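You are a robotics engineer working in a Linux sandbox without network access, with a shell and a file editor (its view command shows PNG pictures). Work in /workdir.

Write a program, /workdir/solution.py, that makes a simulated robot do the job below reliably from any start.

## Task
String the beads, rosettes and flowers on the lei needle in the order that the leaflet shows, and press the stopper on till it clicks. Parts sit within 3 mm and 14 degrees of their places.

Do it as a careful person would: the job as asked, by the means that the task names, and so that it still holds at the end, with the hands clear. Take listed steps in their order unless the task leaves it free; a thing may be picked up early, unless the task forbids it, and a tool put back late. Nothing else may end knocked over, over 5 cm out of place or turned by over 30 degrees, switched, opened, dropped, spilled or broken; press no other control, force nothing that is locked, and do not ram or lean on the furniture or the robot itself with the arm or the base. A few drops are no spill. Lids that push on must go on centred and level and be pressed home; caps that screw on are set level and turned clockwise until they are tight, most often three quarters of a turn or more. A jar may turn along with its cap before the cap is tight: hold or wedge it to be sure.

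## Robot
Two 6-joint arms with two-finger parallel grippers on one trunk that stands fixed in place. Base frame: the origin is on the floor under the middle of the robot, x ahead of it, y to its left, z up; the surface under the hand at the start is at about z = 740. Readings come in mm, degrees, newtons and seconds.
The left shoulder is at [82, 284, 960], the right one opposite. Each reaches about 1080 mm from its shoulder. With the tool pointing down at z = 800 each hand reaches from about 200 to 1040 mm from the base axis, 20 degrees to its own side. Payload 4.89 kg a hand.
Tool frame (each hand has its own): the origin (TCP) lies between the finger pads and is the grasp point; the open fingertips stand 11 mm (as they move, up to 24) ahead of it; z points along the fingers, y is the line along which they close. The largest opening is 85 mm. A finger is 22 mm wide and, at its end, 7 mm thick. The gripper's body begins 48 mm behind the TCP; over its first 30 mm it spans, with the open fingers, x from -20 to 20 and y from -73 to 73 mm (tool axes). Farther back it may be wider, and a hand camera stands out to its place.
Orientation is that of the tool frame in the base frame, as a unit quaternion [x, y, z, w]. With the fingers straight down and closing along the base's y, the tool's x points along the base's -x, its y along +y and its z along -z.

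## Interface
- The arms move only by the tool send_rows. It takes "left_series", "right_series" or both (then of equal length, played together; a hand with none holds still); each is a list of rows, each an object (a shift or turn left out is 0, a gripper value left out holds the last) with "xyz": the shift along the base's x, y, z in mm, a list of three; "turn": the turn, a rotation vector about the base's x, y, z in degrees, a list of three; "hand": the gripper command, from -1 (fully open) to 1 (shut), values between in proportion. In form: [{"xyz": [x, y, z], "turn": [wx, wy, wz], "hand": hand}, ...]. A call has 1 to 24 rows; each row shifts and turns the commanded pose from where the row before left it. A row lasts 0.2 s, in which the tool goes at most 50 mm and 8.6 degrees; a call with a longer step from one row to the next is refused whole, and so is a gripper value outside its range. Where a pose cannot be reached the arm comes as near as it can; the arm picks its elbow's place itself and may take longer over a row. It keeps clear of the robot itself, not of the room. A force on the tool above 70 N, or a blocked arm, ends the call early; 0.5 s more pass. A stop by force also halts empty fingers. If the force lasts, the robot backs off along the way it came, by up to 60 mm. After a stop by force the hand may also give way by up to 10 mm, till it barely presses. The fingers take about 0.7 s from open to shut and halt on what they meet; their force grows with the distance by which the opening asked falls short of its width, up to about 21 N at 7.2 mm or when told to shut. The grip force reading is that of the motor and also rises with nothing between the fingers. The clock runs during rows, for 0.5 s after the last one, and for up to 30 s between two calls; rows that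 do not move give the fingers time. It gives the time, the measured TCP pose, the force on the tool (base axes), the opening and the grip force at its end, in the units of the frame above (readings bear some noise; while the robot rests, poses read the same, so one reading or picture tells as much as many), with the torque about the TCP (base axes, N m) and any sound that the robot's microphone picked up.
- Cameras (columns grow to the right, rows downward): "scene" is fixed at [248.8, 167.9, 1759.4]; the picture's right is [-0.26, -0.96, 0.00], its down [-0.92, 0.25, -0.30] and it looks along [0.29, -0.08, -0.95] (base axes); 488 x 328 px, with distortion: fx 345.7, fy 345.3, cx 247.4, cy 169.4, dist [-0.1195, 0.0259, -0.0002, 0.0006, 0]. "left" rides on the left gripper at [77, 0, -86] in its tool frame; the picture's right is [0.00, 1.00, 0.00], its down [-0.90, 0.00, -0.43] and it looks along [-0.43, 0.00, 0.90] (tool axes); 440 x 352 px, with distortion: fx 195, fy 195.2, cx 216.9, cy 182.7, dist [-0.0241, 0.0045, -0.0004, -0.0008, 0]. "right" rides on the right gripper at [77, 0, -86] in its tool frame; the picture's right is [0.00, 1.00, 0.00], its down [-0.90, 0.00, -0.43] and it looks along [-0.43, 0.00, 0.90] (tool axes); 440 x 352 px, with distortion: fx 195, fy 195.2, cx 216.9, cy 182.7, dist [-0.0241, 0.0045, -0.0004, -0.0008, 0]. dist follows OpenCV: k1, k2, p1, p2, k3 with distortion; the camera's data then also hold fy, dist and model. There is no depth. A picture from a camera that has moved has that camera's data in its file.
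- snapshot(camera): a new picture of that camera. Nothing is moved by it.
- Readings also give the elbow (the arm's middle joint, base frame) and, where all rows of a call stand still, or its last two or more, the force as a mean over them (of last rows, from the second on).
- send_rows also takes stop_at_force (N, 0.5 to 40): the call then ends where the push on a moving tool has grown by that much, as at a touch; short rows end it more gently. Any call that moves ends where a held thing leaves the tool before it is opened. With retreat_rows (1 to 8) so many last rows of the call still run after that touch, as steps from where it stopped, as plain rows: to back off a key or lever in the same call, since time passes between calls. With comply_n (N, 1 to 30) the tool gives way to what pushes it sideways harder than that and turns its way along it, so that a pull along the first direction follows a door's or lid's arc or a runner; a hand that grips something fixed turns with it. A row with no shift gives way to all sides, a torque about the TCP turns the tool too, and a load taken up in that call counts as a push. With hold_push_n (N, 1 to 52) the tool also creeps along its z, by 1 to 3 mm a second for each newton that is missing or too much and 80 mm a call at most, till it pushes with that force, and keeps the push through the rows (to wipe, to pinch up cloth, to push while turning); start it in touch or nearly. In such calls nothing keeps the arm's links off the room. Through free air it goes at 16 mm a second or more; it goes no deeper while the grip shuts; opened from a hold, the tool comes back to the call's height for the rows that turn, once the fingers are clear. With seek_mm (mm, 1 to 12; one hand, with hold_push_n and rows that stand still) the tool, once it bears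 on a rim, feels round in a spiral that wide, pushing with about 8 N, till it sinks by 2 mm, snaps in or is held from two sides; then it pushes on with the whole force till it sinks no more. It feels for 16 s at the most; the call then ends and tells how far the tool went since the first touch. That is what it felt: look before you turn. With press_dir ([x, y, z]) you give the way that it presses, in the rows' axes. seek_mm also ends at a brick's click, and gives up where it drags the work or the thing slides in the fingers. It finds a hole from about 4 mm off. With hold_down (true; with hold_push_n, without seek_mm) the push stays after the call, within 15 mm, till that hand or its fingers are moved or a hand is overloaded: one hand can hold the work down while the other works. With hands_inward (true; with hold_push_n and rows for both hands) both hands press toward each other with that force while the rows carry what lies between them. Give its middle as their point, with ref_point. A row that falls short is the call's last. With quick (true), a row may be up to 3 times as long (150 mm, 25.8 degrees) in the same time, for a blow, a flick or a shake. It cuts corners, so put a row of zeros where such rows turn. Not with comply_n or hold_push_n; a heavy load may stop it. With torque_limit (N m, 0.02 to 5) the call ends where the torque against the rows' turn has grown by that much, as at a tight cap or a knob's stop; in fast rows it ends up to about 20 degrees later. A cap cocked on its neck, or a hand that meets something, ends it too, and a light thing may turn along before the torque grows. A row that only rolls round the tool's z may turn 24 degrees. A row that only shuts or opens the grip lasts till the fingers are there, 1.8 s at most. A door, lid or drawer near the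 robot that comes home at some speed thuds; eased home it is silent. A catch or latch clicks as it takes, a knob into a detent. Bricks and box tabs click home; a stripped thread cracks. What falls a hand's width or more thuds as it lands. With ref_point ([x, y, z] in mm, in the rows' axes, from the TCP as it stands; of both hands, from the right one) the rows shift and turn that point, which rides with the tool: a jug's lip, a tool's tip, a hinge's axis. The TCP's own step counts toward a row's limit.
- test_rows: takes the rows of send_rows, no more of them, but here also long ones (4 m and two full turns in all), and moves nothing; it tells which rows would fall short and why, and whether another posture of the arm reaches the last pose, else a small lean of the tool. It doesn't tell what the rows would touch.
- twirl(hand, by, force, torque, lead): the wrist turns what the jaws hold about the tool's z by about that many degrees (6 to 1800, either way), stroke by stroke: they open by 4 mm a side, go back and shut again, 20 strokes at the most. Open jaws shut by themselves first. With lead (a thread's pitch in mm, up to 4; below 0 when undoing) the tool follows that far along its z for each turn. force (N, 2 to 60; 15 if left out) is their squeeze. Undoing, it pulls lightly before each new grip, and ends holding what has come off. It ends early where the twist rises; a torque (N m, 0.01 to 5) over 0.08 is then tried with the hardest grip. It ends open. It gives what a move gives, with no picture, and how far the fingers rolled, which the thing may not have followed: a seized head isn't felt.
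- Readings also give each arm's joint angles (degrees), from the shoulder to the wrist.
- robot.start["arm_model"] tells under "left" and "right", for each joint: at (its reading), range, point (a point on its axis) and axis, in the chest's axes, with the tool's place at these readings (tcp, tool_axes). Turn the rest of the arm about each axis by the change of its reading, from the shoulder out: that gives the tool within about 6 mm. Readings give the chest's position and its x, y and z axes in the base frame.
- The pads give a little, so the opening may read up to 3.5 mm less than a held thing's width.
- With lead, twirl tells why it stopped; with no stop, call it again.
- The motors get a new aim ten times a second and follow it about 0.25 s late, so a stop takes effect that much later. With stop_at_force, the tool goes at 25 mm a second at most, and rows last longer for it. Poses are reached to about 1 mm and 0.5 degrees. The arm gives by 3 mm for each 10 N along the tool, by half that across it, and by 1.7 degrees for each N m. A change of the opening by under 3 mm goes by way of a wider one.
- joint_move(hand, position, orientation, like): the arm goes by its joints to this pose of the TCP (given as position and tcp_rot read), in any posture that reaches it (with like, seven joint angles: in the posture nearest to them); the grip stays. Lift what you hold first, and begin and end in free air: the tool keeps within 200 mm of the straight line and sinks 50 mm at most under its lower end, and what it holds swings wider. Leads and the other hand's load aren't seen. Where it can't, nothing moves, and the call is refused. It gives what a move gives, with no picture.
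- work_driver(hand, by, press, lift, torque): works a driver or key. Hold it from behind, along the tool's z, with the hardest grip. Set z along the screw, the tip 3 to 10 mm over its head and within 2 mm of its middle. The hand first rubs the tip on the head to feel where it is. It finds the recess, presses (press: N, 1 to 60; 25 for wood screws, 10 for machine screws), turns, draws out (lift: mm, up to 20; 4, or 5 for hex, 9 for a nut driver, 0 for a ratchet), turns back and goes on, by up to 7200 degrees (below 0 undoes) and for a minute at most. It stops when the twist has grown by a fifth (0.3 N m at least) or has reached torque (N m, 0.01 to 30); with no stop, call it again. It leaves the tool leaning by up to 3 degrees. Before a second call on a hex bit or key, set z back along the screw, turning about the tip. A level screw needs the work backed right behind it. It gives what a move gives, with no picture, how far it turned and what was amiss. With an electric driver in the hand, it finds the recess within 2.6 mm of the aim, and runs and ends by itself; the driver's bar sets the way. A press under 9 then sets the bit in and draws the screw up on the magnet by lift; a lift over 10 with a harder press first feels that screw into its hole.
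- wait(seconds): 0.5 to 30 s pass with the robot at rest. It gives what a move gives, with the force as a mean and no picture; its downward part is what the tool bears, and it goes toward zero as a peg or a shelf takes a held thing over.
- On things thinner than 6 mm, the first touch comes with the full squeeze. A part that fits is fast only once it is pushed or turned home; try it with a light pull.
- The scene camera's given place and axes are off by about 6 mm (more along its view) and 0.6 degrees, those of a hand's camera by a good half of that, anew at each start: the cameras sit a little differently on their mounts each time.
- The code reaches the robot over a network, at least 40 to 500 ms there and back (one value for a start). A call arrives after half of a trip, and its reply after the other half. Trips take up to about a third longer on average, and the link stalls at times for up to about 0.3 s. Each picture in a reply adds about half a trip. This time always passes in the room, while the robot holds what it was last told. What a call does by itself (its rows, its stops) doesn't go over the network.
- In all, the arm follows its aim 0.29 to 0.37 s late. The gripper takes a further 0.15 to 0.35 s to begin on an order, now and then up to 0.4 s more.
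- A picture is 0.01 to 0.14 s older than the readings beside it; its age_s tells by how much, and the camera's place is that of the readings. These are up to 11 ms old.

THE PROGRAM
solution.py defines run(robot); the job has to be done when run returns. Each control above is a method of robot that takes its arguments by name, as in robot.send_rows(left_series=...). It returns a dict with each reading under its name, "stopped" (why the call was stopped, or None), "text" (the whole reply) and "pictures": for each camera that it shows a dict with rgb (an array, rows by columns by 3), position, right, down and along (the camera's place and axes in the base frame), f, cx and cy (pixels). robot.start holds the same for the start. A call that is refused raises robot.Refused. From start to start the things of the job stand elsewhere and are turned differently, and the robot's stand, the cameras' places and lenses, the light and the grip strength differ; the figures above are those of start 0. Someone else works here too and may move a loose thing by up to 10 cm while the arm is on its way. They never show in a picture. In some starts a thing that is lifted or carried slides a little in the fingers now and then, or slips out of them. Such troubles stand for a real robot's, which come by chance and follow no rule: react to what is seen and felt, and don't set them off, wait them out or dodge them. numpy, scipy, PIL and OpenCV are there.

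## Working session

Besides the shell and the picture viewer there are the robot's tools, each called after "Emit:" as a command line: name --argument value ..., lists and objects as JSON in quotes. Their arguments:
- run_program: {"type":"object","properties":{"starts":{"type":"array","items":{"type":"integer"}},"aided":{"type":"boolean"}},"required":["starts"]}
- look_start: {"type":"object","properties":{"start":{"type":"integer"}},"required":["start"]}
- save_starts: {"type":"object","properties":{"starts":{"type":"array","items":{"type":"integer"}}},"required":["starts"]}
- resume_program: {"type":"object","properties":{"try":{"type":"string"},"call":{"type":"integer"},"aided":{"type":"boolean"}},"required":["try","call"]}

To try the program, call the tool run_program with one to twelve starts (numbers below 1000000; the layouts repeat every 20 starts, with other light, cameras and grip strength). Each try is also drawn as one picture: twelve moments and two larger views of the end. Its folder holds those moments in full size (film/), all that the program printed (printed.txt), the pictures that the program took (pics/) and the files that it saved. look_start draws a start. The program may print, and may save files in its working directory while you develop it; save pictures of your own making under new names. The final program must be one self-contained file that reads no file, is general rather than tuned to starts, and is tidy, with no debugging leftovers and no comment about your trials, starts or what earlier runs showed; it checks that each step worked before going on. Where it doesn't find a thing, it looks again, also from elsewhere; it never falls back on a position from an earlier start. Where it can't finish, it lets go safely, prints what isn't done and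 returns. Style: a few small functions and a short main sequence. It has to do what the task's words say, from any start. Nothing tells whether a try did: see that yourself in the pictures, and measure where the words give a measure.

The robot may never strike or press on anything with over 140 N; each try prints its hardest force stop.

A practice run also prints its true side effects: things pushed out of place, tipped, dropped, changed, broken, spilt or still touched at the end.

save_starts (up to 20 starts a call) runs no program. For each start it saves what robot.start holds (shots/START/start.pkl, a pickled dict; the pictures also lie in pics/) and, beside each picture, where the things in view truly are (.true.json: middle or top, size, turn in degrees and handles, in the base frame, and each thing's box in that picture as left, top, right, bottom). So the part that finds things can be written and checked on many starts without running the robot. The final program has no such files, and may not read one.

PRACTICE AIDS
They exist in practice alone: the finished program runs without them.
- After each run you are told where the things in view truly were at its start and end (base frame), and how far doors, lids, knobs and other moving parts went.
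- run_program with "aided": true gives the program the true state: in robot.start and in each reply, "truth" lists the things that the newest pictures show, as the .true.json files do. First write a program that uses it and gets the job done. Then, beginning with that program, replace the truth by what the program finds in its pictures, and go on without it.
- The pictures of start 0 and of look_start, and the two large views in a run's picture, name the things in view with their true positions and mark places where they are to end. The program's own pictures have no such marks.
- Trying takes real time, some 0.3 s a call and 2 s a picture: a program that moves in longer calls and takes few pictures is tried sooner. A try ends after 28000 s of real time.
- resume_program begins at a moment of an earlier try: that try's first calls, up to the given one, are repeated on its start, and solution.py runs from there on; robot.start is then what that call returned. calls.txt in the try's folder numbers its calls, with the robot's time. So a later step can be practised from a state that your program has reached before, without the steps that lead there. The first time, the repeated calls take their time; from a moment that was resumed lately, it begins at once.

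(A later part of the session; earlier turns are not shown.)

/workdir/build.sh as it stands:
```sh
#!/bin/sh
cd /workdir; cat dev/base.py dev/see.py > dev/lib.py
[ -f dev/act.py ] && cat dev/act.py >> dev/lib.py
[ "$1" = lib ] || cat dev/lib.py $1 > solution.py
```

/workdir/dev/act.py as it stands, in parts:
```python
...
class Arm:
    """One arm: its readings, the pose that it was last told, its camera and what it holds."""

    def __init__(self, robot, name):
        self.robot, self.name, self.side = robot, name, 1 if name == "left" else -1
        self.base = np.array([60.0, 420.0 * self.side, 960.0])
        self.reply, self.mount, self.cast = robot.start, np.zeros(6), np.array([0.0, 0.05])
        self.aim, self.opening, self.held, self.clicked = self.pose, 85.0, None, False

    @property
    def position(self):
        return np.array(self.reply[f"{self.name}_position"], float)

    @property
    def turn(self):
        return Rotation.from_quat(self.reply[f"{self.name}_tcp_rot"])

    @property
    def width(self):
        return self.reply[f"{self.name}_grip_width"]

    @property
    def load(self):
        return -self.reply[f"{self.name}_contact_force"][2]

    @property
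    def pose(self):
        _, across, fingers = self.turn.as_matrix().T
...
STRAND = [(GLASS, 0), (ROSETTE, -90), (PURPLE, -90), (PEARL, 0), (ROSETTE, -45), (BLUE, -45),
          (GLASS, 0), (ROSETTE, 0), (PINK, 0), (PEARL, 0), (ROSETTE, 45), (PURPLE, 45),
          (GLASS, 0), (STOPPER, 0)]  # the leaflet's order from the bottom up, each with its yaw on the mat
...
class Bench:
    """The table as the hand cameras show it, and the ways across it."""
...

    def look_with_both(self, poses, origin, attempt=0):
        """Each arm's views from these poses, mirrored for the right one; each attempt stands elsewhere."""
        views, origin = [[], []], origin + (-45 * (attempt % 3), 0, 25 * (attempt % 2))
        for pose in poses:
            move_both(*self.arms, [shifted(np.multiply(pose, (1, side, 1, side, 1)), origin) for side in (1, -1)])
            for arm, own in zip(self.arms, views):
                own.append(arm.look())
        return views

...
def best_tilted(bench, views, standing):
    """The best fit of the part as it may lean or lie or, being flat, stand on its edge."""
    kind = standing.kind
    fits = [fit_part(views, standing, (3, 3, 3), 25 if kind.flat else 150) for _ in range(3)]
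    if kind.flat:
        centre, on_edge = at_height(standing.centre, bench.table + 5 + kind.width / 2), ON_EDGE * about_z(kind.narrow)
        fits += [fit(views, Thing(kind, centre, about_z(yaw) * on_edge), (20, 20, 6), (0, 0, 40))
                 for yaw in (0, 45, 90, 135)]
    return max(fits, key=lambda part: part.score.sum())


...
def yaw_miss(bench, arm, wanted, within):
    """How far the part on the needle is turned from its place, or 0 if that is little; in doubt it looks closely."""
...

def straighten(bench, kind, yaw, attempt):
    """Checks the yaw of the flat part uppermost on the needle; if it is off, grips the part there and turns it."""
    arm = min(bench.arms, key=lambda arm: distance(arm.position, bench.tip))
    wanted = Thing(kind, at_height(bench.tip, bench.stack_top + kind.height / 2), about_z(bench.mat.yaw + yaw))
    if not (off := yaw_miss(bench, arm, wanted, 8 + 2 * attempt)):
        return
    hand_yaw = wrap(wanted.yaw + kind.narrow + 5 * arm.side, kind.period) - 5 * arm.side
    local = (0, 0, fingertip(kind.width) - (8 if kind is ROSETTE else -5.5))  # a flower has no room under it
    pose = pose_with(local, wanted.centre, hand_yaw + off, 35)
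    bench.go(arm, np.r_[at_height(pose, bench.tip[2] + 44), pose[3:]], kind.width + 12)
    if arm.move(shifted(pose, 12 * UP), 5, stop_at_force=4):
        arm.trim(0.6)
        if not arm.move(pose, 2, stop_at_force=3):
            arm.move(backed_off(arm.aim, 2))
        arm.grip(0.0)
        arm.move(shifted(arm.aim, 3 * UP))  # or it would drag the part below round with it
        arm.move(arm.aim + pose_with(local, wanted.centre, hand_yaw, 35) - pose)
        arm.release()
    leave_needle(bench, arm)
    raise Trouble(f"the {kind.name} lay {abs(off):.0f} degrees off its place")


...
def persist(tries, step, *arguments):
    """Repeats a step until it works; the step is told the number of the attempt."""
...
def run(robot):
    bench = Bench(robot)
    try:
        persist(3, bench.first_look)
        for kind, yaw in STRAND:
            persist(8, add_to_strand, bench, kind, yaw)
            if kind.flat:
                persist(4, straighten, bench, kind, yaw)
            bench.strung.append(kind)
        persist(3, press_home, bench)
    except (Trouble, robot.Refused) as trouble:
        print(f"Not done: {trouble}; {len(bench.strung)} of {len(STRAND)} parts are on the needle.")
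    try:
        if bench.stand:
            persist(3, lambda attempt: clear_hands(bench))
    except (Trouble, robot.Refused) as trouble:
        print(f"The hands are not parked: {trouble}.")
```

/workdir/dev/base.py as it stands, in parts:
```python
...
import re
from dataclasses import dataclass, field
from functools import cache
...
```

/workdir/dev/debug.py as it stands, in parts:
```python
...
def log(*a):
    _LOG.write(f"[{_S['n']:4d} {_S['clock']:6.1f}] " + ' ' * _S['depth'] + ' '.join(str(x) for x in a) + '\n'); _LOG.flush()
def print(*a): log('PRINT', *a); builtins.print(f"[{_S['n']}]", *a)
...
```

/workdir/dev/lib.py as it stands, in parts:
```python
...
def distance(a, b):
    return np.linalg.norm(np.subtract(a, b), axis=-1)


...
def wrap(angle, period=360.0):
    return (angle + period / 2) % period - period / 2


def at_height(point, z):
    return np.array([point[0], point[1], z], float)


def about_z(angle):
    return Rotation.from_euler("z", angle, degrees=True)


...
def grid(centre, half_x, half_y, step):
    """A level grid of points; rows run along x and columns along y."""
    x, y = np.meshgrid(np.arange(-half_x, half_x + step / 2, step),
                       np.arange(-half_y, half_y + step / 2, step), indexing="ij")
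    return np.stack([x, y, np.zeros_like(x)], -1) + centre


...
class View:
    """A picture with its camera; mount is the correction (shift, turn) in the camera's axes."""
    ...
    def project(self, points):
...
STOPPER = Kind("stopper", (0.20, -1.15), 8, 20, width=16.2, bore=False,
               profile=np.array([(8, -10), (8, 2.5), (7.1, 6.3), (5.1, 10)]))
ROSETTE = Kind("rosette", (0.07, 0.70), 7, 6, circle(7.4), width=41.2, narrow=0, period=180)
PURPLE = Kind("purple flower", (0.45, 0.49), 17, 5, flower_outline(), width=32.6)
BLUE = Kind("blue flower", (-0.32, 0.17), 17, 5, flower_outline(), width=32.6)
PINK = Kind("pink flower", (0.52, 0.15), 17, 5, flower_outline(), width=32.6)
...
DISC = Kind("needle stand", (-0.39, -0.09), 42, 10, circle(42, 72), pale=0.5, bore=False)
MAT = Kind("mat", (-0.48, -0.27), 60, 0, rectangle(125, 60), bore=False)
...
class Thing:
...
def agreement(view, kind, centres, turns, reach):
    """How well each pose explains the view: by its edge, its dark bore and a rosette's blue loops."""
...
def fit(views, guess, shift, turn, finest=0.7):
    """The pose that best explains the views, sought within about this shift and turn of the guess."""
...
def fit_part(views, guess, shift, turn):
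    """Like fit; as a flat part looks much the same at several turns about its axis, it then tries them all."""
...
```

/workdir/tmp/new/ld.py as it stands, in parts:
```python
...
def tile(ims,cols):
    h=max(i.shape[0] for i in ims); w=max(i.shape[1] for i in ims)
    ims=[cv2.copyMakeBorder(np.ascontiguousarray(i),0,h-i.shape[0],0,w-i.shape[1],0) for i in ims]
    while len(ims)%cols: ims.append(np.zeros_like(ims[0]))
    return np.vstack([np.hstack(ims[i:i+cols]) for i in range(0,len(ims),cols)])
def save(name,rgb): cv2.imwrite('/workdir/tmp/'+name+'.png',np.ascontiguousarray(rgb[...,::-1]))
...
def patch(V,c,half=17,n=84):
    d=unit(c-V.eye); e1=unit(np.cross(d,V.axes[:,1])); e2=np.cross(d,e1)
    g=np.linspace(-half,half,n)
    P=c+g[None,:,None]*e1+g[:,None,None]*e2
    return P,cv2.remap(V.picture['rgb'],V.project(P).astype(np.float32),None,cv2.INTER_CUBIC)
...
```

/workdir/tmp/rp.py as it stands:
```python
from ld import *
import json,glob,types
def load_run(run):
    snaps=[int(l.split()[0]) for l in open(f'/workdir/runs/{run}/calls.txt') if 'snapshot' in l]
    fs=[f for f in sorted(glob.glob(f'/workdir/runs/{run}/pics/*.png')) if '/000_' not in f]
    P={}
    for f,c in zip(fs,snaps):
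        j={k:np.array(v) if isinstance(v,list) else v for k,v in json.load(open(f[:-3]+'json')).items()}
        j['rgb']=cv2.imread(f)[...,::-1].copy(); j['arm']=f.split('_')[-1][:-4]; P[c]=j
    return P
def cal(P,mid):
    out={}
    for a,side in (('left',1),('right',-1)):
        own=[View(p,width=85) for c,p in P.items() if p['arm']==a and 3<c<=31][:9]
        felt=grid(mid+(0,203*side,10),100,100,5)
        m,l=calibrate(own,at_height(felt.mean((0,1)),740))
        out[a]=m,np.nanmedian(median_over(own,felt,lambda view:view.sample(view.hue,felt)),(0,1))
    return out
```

Emit:
run_program --starts '[60,61,62,63,64,65,66,67,68,69]'

```text
start 60: the program ran to its end; ended at 857 s after 544 calls; force stops 0; side effects: none; picture: runs/026_start60/film.png
truly, at the start (base frame, mm): glass bead middle [755.0, 250.0, 747.0], turned -38.0 degrees; ribbon rosette middle [670.0, 198.0, 762.0], turned -73.0 degrees; lei flower middle [570.0, -261.0, 761.0], turned -56.0 degrees; pearl bead middle [513.0, -122.0, 757.0], turned 63.0 degrees; ribbon rosette middle [670.0, 290.0, 762.0], turned -22.0 degrees; lei flower middle [670.0, -176.0, 761.0], turned -5.0 degrees; glass bead middle [500.0, 267.0, 757.0], turned -78.0 degrees; ribbon rosette middle [570.0, 198.0, 762.0], turned 29.0 degrees; lei flower middle [570.0, -176.0, 761.0], turned 46.0 degrees; pearl bead middle [470.0, 118.0, 747.0], turned -109.0 degrees; ribbon rosette middle [570.0, 290.0, 762.0], turned 80.0 degrees; lei flower middle [670.0, -261.0, 761.0], turned 97.0 degrees; glass bead middle [670.0, 358.0, 748.0], turned 173.0 degrees; needle stopper middle [737.0, -276.0, 760.0], turned -40.0 degrees; lei needle stand middle [610.0, 10.0, 820.0], turned -90.0 degrees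; strand cutting mat middle [620.0, 10.0, 741.0], turned -90.0 degrees
truly, at the end (base frame, mm): glass bead middle [609.0, 11.0, 825.0], turned -35.0 degrees; ribbon rosette middle [609.0, 11.0, 810.0], turned -48.0 degrees; lei flower middle [609.0, 11.0, 791.0], turned 0.0 degrees; ribbon rosette middle [609.0, 10.0, 860.0], turned 43.0 degrees; lei flower middle [609.0, 11.0, 816.0], turned -48.0 degrees; glass bead middle [610.0, 11.0, 875.0], turned -78.0 degrees; ribbon rosette middle [609.0, 11.0, 786.0], turned -90.0 degrees; lei flower middle [609.0, 10.0, 841.0], turned 85.0 degrees; pearl bead middle [609.0, 10.0, 850.0], turned -118.0 degrees; ribbon rosette middle [609.0, 11.0, 835.0], turned -6.0 degrees; lei flower middle [609.0, 10.0, 865.0], turned 134.0 degrees; needle stopper middle [609.0, 10.0, 895.0], turned -35.0 degrees; strand rosette board middle [620.0, 213.0, 751.0], turned -90.0 degrees; strand petal board middle [620.0, -193.0, 751.0], turned -90.0 degrees

start 61: the program ran to its end; ended at 881 s after 498 calls; force stops 0; side effects: none; picture: runs/026_start61/film.png
truly, at the start (base frame, mm): glass bead middle [502.0, -15.0, 750.0], turned -106.0 degrees; ribbon rosette middle [673.0, 203.0, 762.0], turned -76.0 degrees; lei flower middle [574.0, -265.0, 761.0], turned -55.0 degrees; pearl bead middle [467.0, -59.0, 747.0], turned 166.0 degrees; ribbon rosette middle [679.0, 295.0, 762.0], turned -25.0 degrees; lei flower middle [672.0, -177.0, 761.0], turned -4.0 degrees; glass bead middle [762.0, 268.0, 747.0], turned -96.0 degrees; ribbon rosette middle [573.0, 209.0, 762.0], turned 26.0 degrees; lei flower middle [572.0, -180.0, 761.0], turned 47.0 degrees; pearl bead middle [599.0, -354.0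, 747.0], turned -79.0 degrees; ribbon rosette middle [579.0, 301.0, 762.0], turned 77.0 degrees; lei flower middle [674.0, -262.0, 761.0], turned 98.0 degrees; glass bead middle [686.0, 383.0, 747.0], turned 172.0 degrees; needle stopper middle [670.0, -82.0, 760.0], turned 37.0 degrees; strand petal board middle [622.0, -196.0, 751.0], turned -89.0 degrees; lei needle stand middle [610.0, 10.0, 820.0], turned -90.0 degrees
truly, at the end (base frame, mm): glass bead middle [609.0, 13.0, 875.0], turned -105.0 degrees; ribbon rosette middle [610.0, 13.0, 860.0], turned 46.0 degrees; lei flower middle [610.0, 12.0, 791.0], turned -1.0 degrees; pearl bead middle [609.0, 12.0, 850.0], turned 168.0 degrees; ribbon rosette middle [610.0, 13.0, 835.0], turned 1.0 degrees; lei flower middle [609.0, 13.0, 816.0], turned -46.0 degrees; ribbon rosette middle [609.0, 13.0, 810.0], turned -46.0 degrees; lei flower middle [610.0, 12.0, 841.0], turned 91.0 degrees; ribbon rosette middle [609.0, 12.0, 786.0], turned -91.0 degrees; lei flower middle [610.0, 12.0, 865.0], turned 137.0 degrees; needle stopper middle [610.0, 12.0, 895.0], turned 66.0 degrees; strand rosette board middle [625.0, 221.0, 751.0], turned -93.0 degrees; strand petal board middle [622.0, -196.0, 751.0], turned -89.0 degrees

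start 62: the program ran to its end; ended at 1029 s after 608 calls; force stops 0; side effects: none; picture: runs/026_start62/film.png
truly, at the start (base frame, mm): glass bead middle [906.0, 312.0, 748.0], turned -77.0 degrees; ribbon rosette middle [820.0, 198.0, 762.0], turned -73.0 degrees; lei flower middle [711.0, -266.0, 761.0], turned -60.0 degrees; pearl bead middle [691.0, 5.0, 750.0], turned -18.0 degrees; ribbon rosette middle [820.0, 290.0, 762.0], turned -22.0 degrees; lei flower middle [817.0, -188.0, 761.0], turned -9.0 degrees; glass bead middle [856.0, 86.0, 757.0], turned -83.0 degrees; ribbon rosette middle [720.0, 198.0, 762.0], turned 29.0 degrees; lei flower middle [717.0, -182.0, 761.0], turned 42.0 degrees; pearl bead middle [607.0, 84.0, 747.0], turned -178.0 degrees; ribbon rosette middle [720.0, 290.0, 762.0], turned 80.0 degrees; lei flower middle [811.0, -273.0, 761.0], turned 93.0 degrees; glass bead middle [832.0, 33.0, 750.0], turned -38.0 degrees; needle stopper middle [851.0, -109.0, 761.0], turned 104.0 degrees; strand rosette board middle [770.0, 213.0, 751.0], turned -90.0 degrees; strand petal board middle [766.0, -202.0, 751.0], turned -94.0 degrees
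truly, at the end (base frame, mm): ribbon rosette middle [761.0, 7.0, 860.0], turned 50.0 degrees; lei flower middle [760.0, 7.0, 791.0], turned 2.0 degrees; ribbon rosette middle [761.0, 7.0, 835.0], turned 4.0 degrees; lei flower middle [761.0, 8.0, 816.0], turned -46.0 degrees; glass bead middle [760.0, 7.0, 875.0], turned -82.0 degrees; ribbon rosette middle [760.0, 7.0, 786.0], turned -88.0 degrees; lei flower middle [760.0, 7.0, 841.0], turned 95.0 degrees; ribbon rosette middle [760.0, 7.0, 811.0], turned -43.0 degrees; lei flower middle [760.0, 7.0, 865.0], turned 136.0 degrees; needle stopper middle [761.0, 8.0, 895.0], turned 111.0 degrees; strand rosette board middle [770.0, 213.0, 751.0], turned -90.0 degrees; strand petal board middle [766.0, -202.0, 751.0], turned -94.0 degrees
Trying again: the glass bead is not where it was.
Trying again: the glass bead has moved.

start 63: the program ran to its end; ended at 773 s after 490 calls; force stops 0; side effects: none; picture: runs/026_start63/film.png
truly, at the start (base frame, mm): glass bead middle [420.0, 345.0, 747.0], turned 105.0 degrees; ribbon rosette middle [620.0, 298.0, 762.0], turned -73.0 degrees; lei flower middle [520.0, -161.0, 761.0], turned -56.0 degrees; pearl bead middle [610.0, -246.0, 747.0], turned 65.0 degrees; ribbon rosette middle [620.0, 390.0, 762.0], turned -22.0 degrees; lei flower middle [620.0, -76.0, 761.0], turned -5.0 degrees; glass bead middle [483.0, 114.0, 750.0], turned -92.0 degrees; ribbon rosette middle [520.0, 299.0, 762.0], turned 29.0 degrees; lei flower middle [520.0, -76.0, 761.0], turned 46.0 degrees; pearl bead middle [417.0, -151.0, 748.0], turned -79.0 degrees; ribbon rosette middle [520.0, 391.0, 762.0], turned 80.0 degrees; lei flower middle [620.0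, -161.0, 761.0], turned 97.0 degrees; glass bead middle [451.0, 168.0, 750.0], turned -33.0 degrees; needle stopper middle [422.0, 206.0, 750.0], turned 13.0 degrees; strand petal board middle [570.0, -93.0, 751.0], turned -90.0 degrees; strand rosette board middle [570.0, 313.0, 751.0], turned -90.0 degrees
truly, at the end (base frame, mm): ribbon rosette middle [561.0, 109.0, 860.0], turned 44.0 degrees; lei flower middle [561.0, 109.0, 865.0], turned -41.0 degrees; ribbon rosette middle [560.0, 109.0, 786.0], turned -90.0 degrees; lei flower middle [560.0, 110.0, 816.0], turned -43.0 degrees; glass bead middle [560.0, 109.0, 875.0], turned -84.0 degrees; ribbon rosette middle [560.0, 110.0, 810.0], turned -43.0 degrees; lei flower middle [560.0, 109.0, 841.0], turned 91.0 degrees; ribbon rosette middle [560.0, 109.0, 835.0], turned 1.0 degrees; lei flower middle [560.0, 109.0, 791.0], turned -180.0 degrees; needle stopper middle [560.0, 109.0, 895.0], turned 11.0 degrees; strand rosette board middle [570.0, 313.0, 751.0], turned -90.0 degrees; lei needle stand middle [560.0, 109.0, 820.0], turned -90.0 degrees; strand cutting mat middle [570.0, 110.0, 741.0], turned -90.0 degrees; strand petal board middle [570.0, -93.0, 751.0], turned -90.0 degrees

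start 64: the program ran to its end; ended at 1067 s after 648 calls; force stops 0; side effects: none; picture: runs/026_start64/film.png
truly, at the start (base frame, mm): glass bead middle [757.0, 127.0, 748.0], turned 100.0 degrees; ribbon rosette middle [670.0, 199.0, 762.0], turned -73.0 degrees; lei flower middle [570.0, -261.0, 761.0], turned -56.0 degrees; pearl bead middle [485.0, -303.0, 747.0], turned 143.0 degrees; ribbon rosette middle [670.0, 291.0, 762.0], turned -22.0 degrees; lei flower middle [670.0, -176.0, 762.0], turned -5.0 degrees; glass bead middle [614.0, 388.0, 747.0], turned -170.0 degrees; ribbon rosette middle [570.0, 199.0, 762.0], turned 29.0 degrees; lei flower middle [570.0, -176.0, 761.0], turned 46.0 degrees; pearl bead middle [711.0, -57.0, 749.0], turned 154.0 degrees; ribbon rosette middle [570.0, 291.0, 762.0], turned 80.0 degrees; lei flower middle [670.0, -261.0, 761.0], turned 97.0 degrees; glass bead middle [755.0, 275.0, 747.0], turned 145.0 degrees; needle stopper middle [464.0, -17.0, 750.0], turned -70.0 degrees; strand petal board middle [620.0, -193.0, 751.0], turned -90.0 degrees; strand rosette board middle [620.0, 213.0, 751.0], turned -90.0 degrees
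truly, at the end (base frame, mm): ribbon rosette middle [611.0, 8.0, 786.0], turned -89.0 degrees; lei flower middle [610.0, 8.0, 791.0], turned 1.0 degrees; ribbon rosette middle [610.0, 8.0, 810.0], turned -43.0 degrees; lei flower middle [610.0, 8.0, 816.0], turned -43.0 degrees; ribbon rosette middle [610.0, 8.0, 860.0], turned 48.0 degrees; lei flower middle [610.0, 8.0, 841.0], turned 91.0 degrees; ribbon rosette middle [610.0, 9.0, 835.0], turned 2.0 degrees; lei flower middle [611.0, 9.0, 865.0], turned 135.0 degrees; glass bead middle [611.0, 8.0, 875.0], turned 143.0 degrees; needle stopper middle [610.0, 9.0, 895.0], turned -63.0 degrees; strand rosette board middle [620.0, 213.0, 751.0], turned -90.0 degrees; strand petal board middle [620.0, -193.0, 751.0], turned -90.0 degrees
Trying again: the pearl bead has slipped out of the fingers.
Trying again: the glass bead is not where it was.
Trying again: the rosette has shifted too far in the fingers.

start 65: the program ran to its end; ended at 945 s after 545 calls; force stops 0; side effects: none; picture: runs/026_start65/film.png
truly, at the start (base frame, mm): glass bead middle [436.0, 260.0, 749.0], turned -122.0 degrees; ribbon rosette middle [620.0, 248.0, 762.0], turned -73.0 degrees; lei flower middle [520.0, -210.0, 761.0], turned -56.0 degrees; pearl bead middle [645.0, 9.0, 750.0], turned 59.0 degrees; ribbon rosette middle [620.0, 341.0, 762.0], turned -22.0 degrees; lei flower middle [620.0, -125.0, 761.0], turned -5.0 degrees; glass bead middle [610.0, 440.0, 747.0], turned 10.0 degrees; ribbon rosette middle [520.0, 249.0, 762.0], turned 29.0 degrees; lei flower middle [520.0, -125.0, 761.0], turned 46.0 degrees; pearl bead middle [411.0, 165.0, 747.0], turned 128.0 degrees; ribbon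 rosette middle [520.0, 341.0, 762.0], turned 80.0 degrees; lei flower middle [620.0, -210.0, 761.0], turned 97.0 degrees; glass bead middle [488.0, 102.0, 750.0], turned -92.0 degrees; needle stopper middle [539.0, -23.0, 760.0], turned -80.0 degrees; strand petal board middle [570.0, -143.0, 751.0], turned -90.0 degrees; lei needle stand middle [560.0, 60.0, 820.0], turned -90.0 degrees
truly, at the end (base frame, mm): ribbon rosette middle [562.0, 61.0, 860.0], turned 44.0 degrees; lei flower middle [562.0, 61.0, 791.0], turned -2.0 degrees; ribbon rosette middle [562.0, 61.0, 835.0], turned -1.0 degrees; lei flower middle [562.0, 61.0, 816.0], turned -46.0 degrees; ribbon rosette middle [562.0, 61.0, 810.0], turned -46.0 degrees; lei flower middle [562.0, 61.0, 841.0], turned 89.0 degrees; ribbon rosette middle [562.0, 61.0, 786.0], turned -92.0 degrees; lei flower middle [562.0, 61.0, 865.0], turned 134.0 degrees; glass bead middle [561.0, 61.0, 875.0], turned -97.0 degrees; needle stopper middle [562.0, 61.0, 895.0], turned -130.0 degrees; strand rosette board middle [570.0, 263.0, 751.0], turned -90.0 degrees; strand petal board middle [570.0, -143.0, 751.0], turned -90.0 degrees; lei needle stand middle [562.0, 61.0, 820.0], turned -90.0 degrees; strand cutting mat middle [571.0, 61.0, 741.0], turned -90.0 degrees
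Trying again: the glass bead is not where it was.

start 66: the program ran to its end; ended at 807 s after 484 calls; force stops 0; side effects: none; picture: runs/026_start66/film.png
truly, at the start (base frame, mm): glass bead middle [562.0, 47.0, 747.0], turned 34.0 degrees; ribbon rosette middle [770.0, 149.0, 762.0], turned -73.0 degrees; lei flower middle [670.0, -310.0, 761.0], turned -56.0 degrees; pearl bead middle [816.0, -162.0, 757.0], turned 126.0 degrees; ribbon rosette middle [770.0, 241.0, 762.0], turned -22.0 degrees; lei flower middle [770.0, -225.0, 761.0], turned -5.0 degrees; glass bead middle [804.0, 64.0, 757.0], turned -171.0 degrees; ribbon rosette middle [670.0, 149.0, 762.0], turned 29.0 degrees; lei flower middle [670.0, -225.0, 761.0], turned 46.0 degrees; pearl bead middle [562.0, -159.0, 747.0], turned 54.0 degrees; ribbon rosette middle [670.0, 241.0, 762.0], turned 80.0 degrees; lei flower middle [770.0, -310.0, 761.0], turned 97.0 degrees; glass bead middle [587.0, -45.0, 747.0], turned -76.0 degrees; needle stopper middle [829.0, -78.0, 753.0], turned 166.0 degrees; strand petal board middle [720.0, -243.0, 751.0], turned -90.0 degrees; strand rosette board middle [720.0, 163.0, 751.0], turned -90.0 degrees
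truly, at the end (base frame, mm): ribbon rosette middle [710.0, -41.0, 860.0], turned 45.0 degrees; lei flower middle [710.0, -41.0, 865.0], turned -45.0 degrees; ribbon rosette middle [711.0, -41.0, 811.0], turned -44.0 degrees; lei flower middle [711.0, -41.0, 816.0], turned -44.0 degrees; glass bead middle [710.0, -41.0, 875.0], turned -157.0 degrees; ribbon rosette middle [710.0, -41.0, 835.0], turned 1.0 degrees; lei flower middle [711.0, -41.0, 841.0], turned 91.0 degrees; ribbon rosette middle [711.0, -41.0, 786.0], turned -89.0 degrees; lei flower middle [711.0, -41.0, 791.0], turned -179.0 degrees; needle stopper middle [711.0, -41.0, 895.0], turned 161.0 degrees; strand petal board middle [720.0, -243.0, 751.0], turned -90.0 degrees; strand rosette board middle [720.0, 163.0, 751.0], turned -90.0 degrees; lei needle stand middle [711.0, -41.0, 820.0], turned -90.0 degrees

start 67: the program ran to its end; ended at 1162 s after 605 calls; force stops 0; side effects: none; picture: runs/026_start67/film.png
truly, at the start (base frame, mm): glass bead middle [869.0, 181.0, 757.0], turned -172.0 degrees; ribbon rosette middle [820.0, 248.0, 762.0], turned -73.0 degrees; lei flower middle [720.0, -211.0, 761.0], turned -56.0 degrees; pearl bead middle [903.0, -101.0, 749.0], turned -176.0 degrees; ribbon rosette middle [820.0, 340.0, 762.0], turned -22.0 degrees; lei flower middle [820.0, -126.0, 761.0], turned -5.0 degrees; glass bead middle [636.0, 373.0, 747.0], turned 118.0 degrees; ribbon rosette middle [720.0, 248.0, 762.0], turned 29.0 degrees; lei flower middle [720.0, -126.0, 761.0], turned 46.0 degrees; pearl bead middle [853.0, 5.0, 750.0], turned -8.0 degrees; ribbon rosette middle [720.0, 340.0, 762.0], turned 80.0 degrees; lei flower middle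 [820.0, -211.0, 761.0], turned 97.0 degrees; glass bead middle [878.0, 106.0, 750.0], turned -175.0 degrees; needle stopper middle [635.0, 25.0, 750.0], turned -154.0 degrees; strand rosette board middle [770.0, 263.0, 751.0], turned -90.0 degrees; strand petal board middle [770.0, -143.0, 751.0], turned -90.0 degrees
truly, at the end (base frame, mm): glass bead middle [760.0, 56.0, 875.0], turned -159.0 degrees; ribbon rosette middle [760.0, 56.0, 835.0], turned -2.0 degrees; lei flower middle [760.0, 57.0, 865.0], turned -47.0 degrees; ribbon rosette middle [760.0, 56.0, 860.0], turned 45.0 degrees; lei flower middle [759.0, 56.0, 816.0], turned -43.0 degrees; ribbon rosette middle [760.0, 57.0, 811.0], turned -46.0 degrees; lei flower middle [760.0, 57.0, 841.0], turned 89.0 degrees; ribbon rosette middle [760.0, 56.0, 786.0], turned -90.0 degrees; lei flower middle [760.0, 56.0, 791.0], turned -180.0 degrees; needle stopper middle [760.0, 57.0, 895.0], turned -162.0 degrees; strand rosette board middle [770.0, 262.0, 751.0], turned -90.0 degrees; strand petal board middle [770.0, -143.0, 751.0], turned -90.0 degrees; lei needle stand middle [760.0, 57.0, 820.0], turned -90.0 degrees; strand cutting mat middle [770.0, 58.0, 741.0], turned -90.0 degrees
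Trying again: the pearl bead is not where it was.

start 68: the program ran to its end; ended at 809 s after 493 calls; force stops 0; side effects: none; picture: runs/026_start68/film.png
truly, at the start (base frame, mm): glass bead middle [777.0, 168.0, 750.0], turned 60.0 degrees; ribbon rosette middle [720.0, 298.0, 762.0], turned -73.0 degrees; lei flower middle [620.0, -161.0, 761.0], turned -56.0 degrees; pearl bead middle [530.0, -200.0, 747.0], turned -85.0 degrees; ribbon rosette middle [720.0, 390.0, 762.0], turned -22.0 degrees; lei flower middle [720.0, -76.0, 761.0], turned -5.0 degrees; glass bead middle [576.0, 132.0, 750.0], turned 112.0 degrees; ribbon rosette middle [620.0, 299.0, 762.0], turned 29.0 degrees; lei flower middle [620.0, -76.0, 761.0], turned 46.0 degrees; pearl bead middle [788.0, -119.0, 757.0], turned 167.0 degrees; ribbon rosette middle [620.0, 391.0, 762.0], turned 80.0 degrees; lei flower middle [720.0, -161.0, 761.0], turned 97.0 degrees; glass bead middle [835.0, 318.0, 748.0], turned 57.0 degrees; needle stopper middle [740.0, 142.0, 753.0], turned 69.0 degrees; strand rosette board middle [670.0, 313.0, 751.0], turned -90.0 degrees; strand petal board middle [670.0, -93.0, 751.0], turned -90.0 degrees
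truly, at the end (base frame, mm): ribbon rosette middle [660.0, 113.0, 860.0], turned 46.0 degrees; lei flower middle [659.0, 112.0, 865.0], turned -44.0 degrees; ribbon rosette middle [660.0, 113.0, 835.0], turned 0.0 degrees; lei flower middle [660.0, 112.0, 816.0], turned -44.0 degrees; glass bead middle [660.0, 113.0, 875.0], turned 109.0 degrees; ribbon rosette middle [660.0, 113.0, 810.0], turned -44.0 degrees; lei flower middle [660.0, 112.0, 841.0], turned 90.0 degrees; ribbon rosette middle [660.0, 113.0, 786.0], turned -95.0 degrees; lei flower middle [660.0, 113.0, 791.0], turned 167.0 degrees; needle stopper middle [660.0, 112.0, 895.0], turned 87.0 degrees; strand rosette board middle [670.0, 313.0, 751.0], turned -90.0 degrees; lei needle stand middle [660.0, 112.0, 820.0], turned -90.0 degrees; strand cutting mat middle [670.0, 111.0, 741.0], turned -90.0 degrees; strand petal board middle [670.0, -92.0, 751.0], turned -90.0 degrees

start 69: the program ran to its end; ended at 859 s after 518 calls; force stops 0; side effects: none; picture: runs/026_start69/film.png
truly, at the start (base frame, mm): glass bead middle [506.0, -191.0, 747.0], turned 10.0 degrees; ribbon rosette middle [720.0, 98.0, 762.0], turned -73.0 degrees; lei flower middle [620.0, -361.0, 761.0], turned -56.0 degrees; pearl bead middle [676.0, -448.0, 747.0], turned -111.0 degrees; ribbon rosette middle [720.0, 190.0, 762.0], turned -22.0 degrees; lei flower middle [720.0, -276.0, 761.0], turned -5.0 degrees; glass bead middle [507.0, 40.0, 747.0], turned 38.0 degrees; ribbon rosette middle [620.0, 99.0, 762.0], turned 29.0 degrees; lei flower middle [620.0, -276.0, 761.0], turned 46.0 degrees; pearl bead middle [533.0, -267.0, 747.0], turned 125.0 degrees; ribbon rosette middle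 [620.0, 191.0, 762.0], turned 80.0 degrees; lei flower middle [720.0, -361.0, 761.0], turned 97.0 degrees; glass bead middle [741.0, -93.0, 750.0], turned -105.0 degrees; needle stopper middle [575.0, -157.0, 752.0], turned -160.0 degrees; strand rosette board middle [670.0, 113.0, 751.0], turned -90.0 degrees; lei needle stand middle [660.0, -90.0, 820.0], turned -90.0 degrees
truly, at the end (base frame, mm): ribbon rosette middle [660.0, -91.0, 860.0], turned 45.0 degrees; lei flower middle [660.0, -91.0, 865.0], turned -45.0 degrees; ribbon rosette middle [660.0, -91.0, 811.0], turned -45.0 degrees; lei flower middle [661.0, -91.0, 816.0], turned -44.0 degrees; ribbon rosette middle [661.0, -91.0, 835.0], turned -1.0 degrees; lei flower middle [661.0, -91.0, 841.0], turned 91.0 degrees; pearl bead middle [661.0, -91.0, 850.0], turned 124.0 degrees; ribbon rosette middle [660.0, -91.0, 786.0], turned -91.0 degrees; lei flower middle [660.0, -91.0, 791.0], turned 180.0 degrees; glass bead middle [661.0, -91.0, 875.0], turned 117.0 degrees; needle stopper middle [660.0, -91.0, 895.0], turned -64.0 degrees; strand petal board middle [670.0, -293.0, 751.0], turned -90.0 degrees; strand rosette board middle [670.0, 113.0, 751.0], turned -90.0 degrees; lei needle stand middle [660.0, -91.0, 820.0], turned -90.0 degrees; strand cutting mat middle [670.0, -90.0, 741.0], turned -90.0 degrees
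```

```bash
cd /workdir; cd tmp; cat > y68.py <<'E'
from rp import *
run=sys.argv[1]; xy=np.array([float(a) for a in sys.argv[2:4]]); P=load_run(run); C=cal(P,np.array([xy[0]+10,xy[1],740.])); ims=[]
for c,p in P.items():
    if c<32: continue
    v=View(p,C[p['arm']][0],30,C[p['arm']][1]); px=v.project(np.r_[xy,790][None])[0]
    if not(30<px[0]<410 and 20<px[1]<215) or distance(v.eye,np.r_[xy,790])>300: continue
    st=fit([v],Thing(DISC,np.r_[xy,751]),(5,5,0),(0,0,0)).centre
    f=fit_part([v],Thing(PURPLE,at_height(st,791.5)),(2,2,0),(0,0,25)); r=fit_part([v],Thing(ROSETTE,at_height(st,786),about_z(-90)),(2,2,0),(0,0,25))
    G=grid(at_height(st,791),40,40,0.5)[::-1,::-1]; im=cv2.remap(p['rgb'],v.project(G).astype(np.float32),None,cv2.INTER_CUBIC)
    cv2.putText(im,f"{c}{p['arm'][0]} {wrap(f.yaw,90):.0f}",(2,14),0,.5,(255,255,0),1); ims.append(im)
    print(c,p['arm'],st[:2],'flower %.1f s%.2f'%(wrap(f.yaw,90),f.score[0]),'rosette %.1f s%.2f'%(wrap(r.yaw+90,180),r.score[0]))
    if len(ims)>=32: break
save('o',tile(ims,8))
E
python y68.py 026_start68 660 111
```

```text
47 left [660.46 110.72] flower 39.7 s0.06 rosette 50.9 s0.37
49 left [660.48 110.74] flower -39.0 s0.11 rosette -61.7 s0.39
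51 left [660.51 110.85] flower -4.5 s0.14 rosette -39.0 s0.37
59 left [660.74 110.89] flower -31.1 s0.27 rosette 49.8 s0.42
77 left [660.75 111.39] flower -17.9 s0.23 rosette 54.5 s0.50
79 left [660.72 111.5 ] flower -21.9 s0.22 rosette -54.1 s0.49
81 left [660.93 111.4 ] flower -12.9 s0.20 rosette -1.5 s0.62
89 left [660.9  111.35] flower 4.7 s0.34 rosette 1.1 s0.85
91 left [660.96 111.4 ] flower 5.5 s0.32 rosette 1.1 s0.90
107 right [659.16 110.9 ] flower -30.8 s0.19 rosette 0.6 s0.76
109 right [659.29 110.95] flower -20.5 s0.35 rosette 0.8 s1.26
111 right [659.05 110.75] flower -19.8 s0.41 rosette 0.4 s1.61
122 right [658.32 111.32] flower -3.3 s0.65 rosette -43.9 s0.68
124 right [658.22 111.26] flower -3.5 s0.64 rosette -43.4 s0.73
140 right [658.68 111.23] flower -2.9 s0.68 rosette -42.2 s0.58
142 right [658.52 110.84] flower -3.1 s0.67 rosette 35.7 s0.63
144 right [658.97 111.03] flower -3.4 s0.66 rosette -44.0 s0.70
154 right [658.45 111.09] flower -13.2 s0.54 rosette -58.2 s0.80
159 left [663.17 104.79] flower -10.7 s0.41 rosette 80.5 s0.58
172 left [659.95 111.5 ] flower -10.5 s0.59 rosette 13.0 s0.85
174 left [660.05 111.65] flower -13.5 s0.63 rosette 37.7 s0.85
176 left [659.62 111.94] flower -12.0 s0.32 rosette -12.5 s0.73
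183 left [659.92 111.87] flower -14.5 s0.63 rosette 32.5 s1.02
185 left [659.92 111.73] flower -15.1 s0.62 rosette 32.5 s0.99
202 right [658.26 111.36] flower -16.4 s0.47 rosette 20.9 s0.81
204 right [658.64 111.14] flower -14.5 s0.52 rosette 33.8 s0.86
206 right [658.9  110.99] flower -33.1 s0.43 rosette -3.6 s1.09
217 right [659.24 111.27] flower 11.4 s0.30 rosette -0.2 s0.57
219 right [659.31 111.12] flower 6.0 s0.33 rosette -4.5 s0.57
262 left [660.21 112.24] flower -9.9 s0.10 rosette -31.5 s0.80
264 left [660.09 111.74] flower -8.9 s0.09 rosette 3.9 s0.32
266 left [660.   111.75] flower 9.9 s0.29 rosette -6.2 s0.54
```

View /workdir/tmp/o.png

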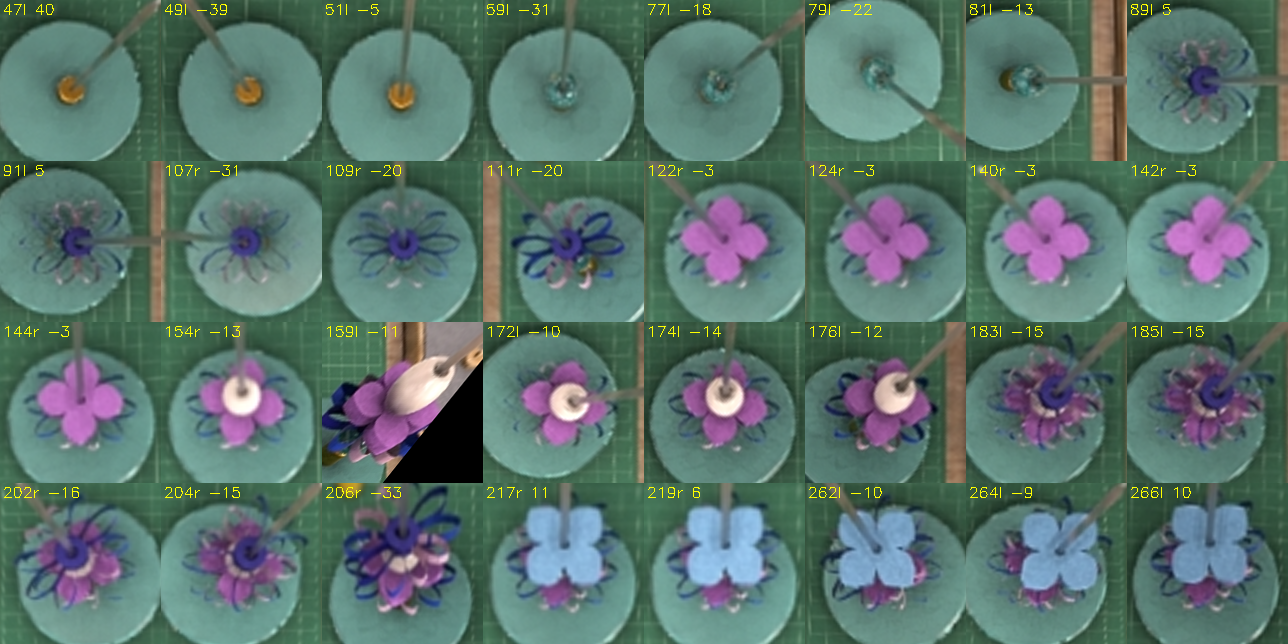

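```bash
cd /workdir; python - <<'E'
s=open('dev/act.py').read()
old=s[s.index("    def look_with_both(self, poses, origin, attempt=0):"):].split('\n')[0]+'\n'
new='''    @property
    def highest_flat(self):
        """The highest flat part on the needle as it is to lie, if there is one."""
        level = self.stack_top
        for kind, yaw in reversed(STRAND[:len(self.strung)]):
            level -= kind.height
            if kind.flat:
                return Thing(kind, at_height(self.tip, level + kind.height / 2), about_z(self.mat.yaw + yaw))
        return None

'''
s=s.replace(old,new+old)
old=s[s.index("def straighten(bench, kind, yaw, attempt):"):s.index("    hand_yaw = wrap(wanted.yaw + kind.narrow")]
new='''def straighten(bench, attempt):
    """Checks the yaw of the highest flat part, which a bead can change by landing on it; turns it if it is off."""
    arm, wanted = min(bench.arms, key=lambda arm: distance(arm.position, bench.tip)), bench.highest_flat
    if wanted is None or not (off := yaw_miss(bench, arm, wanted, 8 + 2 * attempt)):
        return
    kind = wanted.kind
'''
s=s.replace(old,new)
old='''            if kind.flat:
                persist(4, straighten, bench, kind, yaw)
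            bench.strung.append(kind)
'''
new='''            bench.strung.append(kind)
            if kind is not STOPPER:
                persist(4, straighten, bench)
'''
assert old in s
open('dev/act.py','w').write(s.replace(old,new))
E
./build.sh lib; cd tmp; cat > yb.py <<'E'
from ld import *
D=pickle.load(open('top_keep.pkl','rb')); KS=[k for k,_ in STRAND]
class R: start={'left_position':[500,300,1000],'left_tcp_rot':[0,1,0,0],'right_position':[500,-300,1000],'right_tcp_rot':[0,1,0,0]}
Y={}
for run,c,p,m,cast,st,n in D:
    if n not in (3,4,6,7,9,10,12,13) or run[:3] in ('013','014','015','019','024') or (run,n) in Y: continue
    b=Bench(R); b.stand=Thing(DISC,st); b.mat=Thing(MAT,st); b.strung=KS[:n]; w=b.highest_flat
    f=fit_part([View(p,m,30,cast)],w,(2,2,0),(0,0,25)); Y[run,n]=wrap(f.yaw-w.yaw,90),f.score[0]
for n in (3,6,9,12):
    d=[(Y[r,n+1][0]-Y[r,n][0],r) for r,k in Y if k==n and (r,n+1) in Y]; e=np.array([x for x,_ in d])
    print(n,len(e),'change mean %.1f sd %.1f'%(e.mean(),e.std()),[(round(float(x),1),r) for x,r in sorted(d,key=lambda t:-abs(t[0]))[:4]],'min score %.2f'%min(Y[r,n+1][1] for _,r in d))
E
python yb.py
```

```text
3 32 change mean -0.5 sd 7.1 [(24.3, '017_start26'), (-16.8, '025_start46'), (14.1, '017_start30'), (-13.5, '025_start40')] min score 0.43
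6 32 change mean 1.8 sd 13.0 [(-32.6, '017_start26'), (26.0, '017_start29'), (22.4, '021_start48'), (-22.2, '025_start49')] min score 0.41
9 30 change mean 9.7 sd 8.6 [(22.2, '021_start48'), (18.7, '025_start58'), (17.9, '021_start56'), (17.7, '025_start40')] min score 0.42
12 29 change mean 9.9 sd 11.3 [(25.6, '017_start26'), (23.6, '021_start47'), (23.2, '025_start58'), (21.0, '017_start20')] min score 0.28
```

```bash
cd /workdir/tmp; cat > yb2.py <<'E'
from ld import *
from dataclasses import replace
D=pickle.load(open('top_keep.pkl','rb')); KS=[k for k,_ in STRAND]
class R: start={'left_position':[500,300,1000],'left_tcp_rot':[0,1,0,0],'right_position':[500,-300,1000],'right_tcp_rot':[0,1,0,0]}
Y={}; ims=[]
def scan(v,w,kind,reach):
    A=np.arange(-45,45,1.); best=(-9,0)
    T=(w.turn*about_z(A[:,None])).as_matrix()
    for d in grid(np.zeros(3),1.5,1.5,0.75).reshape(-1,3):
        s=agreement(v,kind,np.tile(w.centre+d,(len(A),1)),T,reach); best=max(best,(s.max(),A[s.argmax()]))
    return best[1]
for run,c,p,m,cast,st,n in D:
    if n not in (3,4,6,7,9,10,12,13) or run[:3] in ('013','014','015','019','024') or (run,n) in Y: continue
    b=Bench(R); b.stand=Thing(DISC,st); b.mat=Thing(MAT,st); b.strung=KS[:n]; w=b.highest_flat; v=View(p,m,30,cast); k=replace(w.kind,bore=False)
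    f=fit_part([v],Thing(k,w.centre,w.turn),(2,2,0),(0,0,25)); Y[run,n]=np.array([wrap(f.yaw-w.yaw,90),scan(v,w,k,1.0),scan(v,w,k,1.8)])
    if n%3==1 and len(ims)<24 and run[:3]=='025': ims.append(patch(v,w.centre,32,160)[1])
for n in (3,6,9,12):
    e=np.array([Y[r,n+1]-Y[r,n] for r,k in Y if k==n and (r,n+1) in Y]); e0=np.array([Y[r,n] for r,k in Y if k==n])
    print(n,len(e),'bare sd',e0.std(0),'change mean',e.mean(0),'sd',e.std(0),'max',np.abs(e).max(0))
save('o',tile(ims,8))
E
python yb2.py
```

```text
3 32 bare sd [1.51 1.5  1.42] change mean [-0.45 -0.16 -0.09] sd [1.07 1.15 1.04] max [2.75 2.   3.  ]
6 32 bare sd [2.41 2.41 2.89] change mean [-0.39 -0.66 -0.41] sd [1.38 1.43 1.73] max [2.94 4.   5.  ]
9 30 bare sd [2.1  1.99 2.03] change mean [0.57 0.47 0.27] sd [2.39 2.36 2.37] max [8.61 8.   7.  ]
12 29 bare sd [1.13 1.25 1.73] change mean [-0.3  -0.31  0.03] sd [1.01 1.72 2.71] max [2.68 5.   9.  ]
```

View /workdir/tmp/o.png

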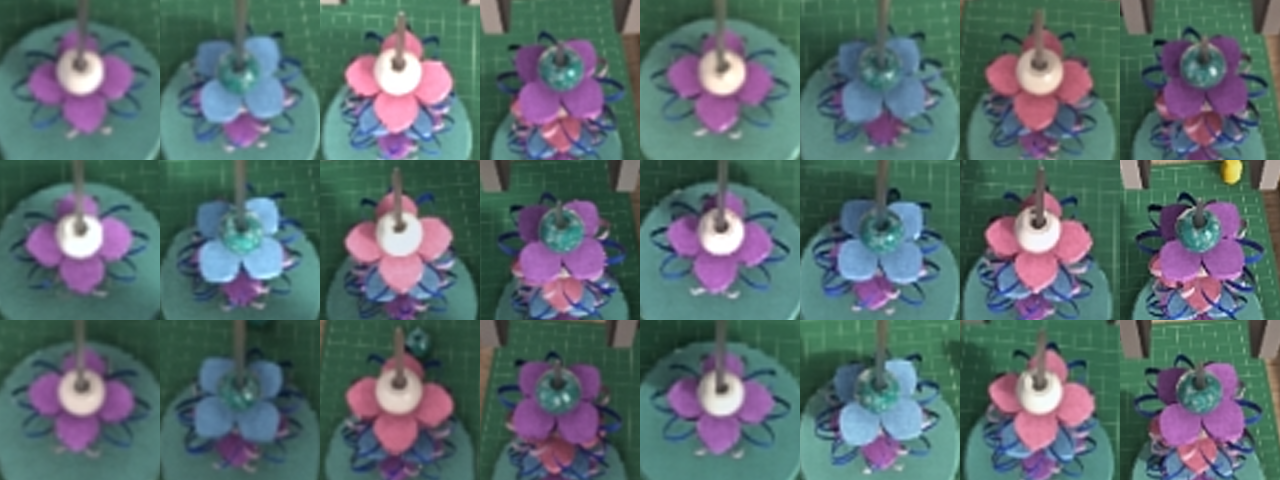

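```bash
cd /workdir; python - <<'E'
s=open('dev/act.py').read()
old='''                return Thing(kind, at_height(self.tip, level + kind.height / 2), about_z(self.mat.yaw + yaw))
'''
new='''                kind = kind if kind is ROSETTE else replace(kind, bore=False)  # a bead may hide a flower's bore
                return Thing(kind, at_height(self.tip, level + kind.height / 2), about_z(self.mat.yaw + yaw))
'''
assert old in s
open('dev/act.py','w').write(s.replace(old,new))
s=open('dev/base.py').read()
open('dev/base.py','w').write(s.replace("import dataclass, field","import dataclass, field, replace"))
E
cat > tmp/tail_cover.py <<'E'

# test: flowers are threaded turned and only checked once the bead lies on them
_thread = thread; _rng = np.random.default_rng(5)
def thread(bench, arm, yaw):
    if arm.held.kind in (PURPLE, BLUE, PINK):
        off = _rng.choice([-1, 1]) * _rng.uniform(11, 18) * np.sign(bench.middle[1]); log('INJECT twist', round(off)); yaw += off
    return _thread(bench, arm, yaw)
_straighten = straighten
def straighten(bench, attempt):
    if bench.strung[-1] not in (PURPLE, BLUE, PINK): _straighten(bench, attempt)
E
./build.sh "dev/debug.py tmp/tail_cover.py"; python -c "import solution"; rm -f log.txt
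```

```text
(no output)
```

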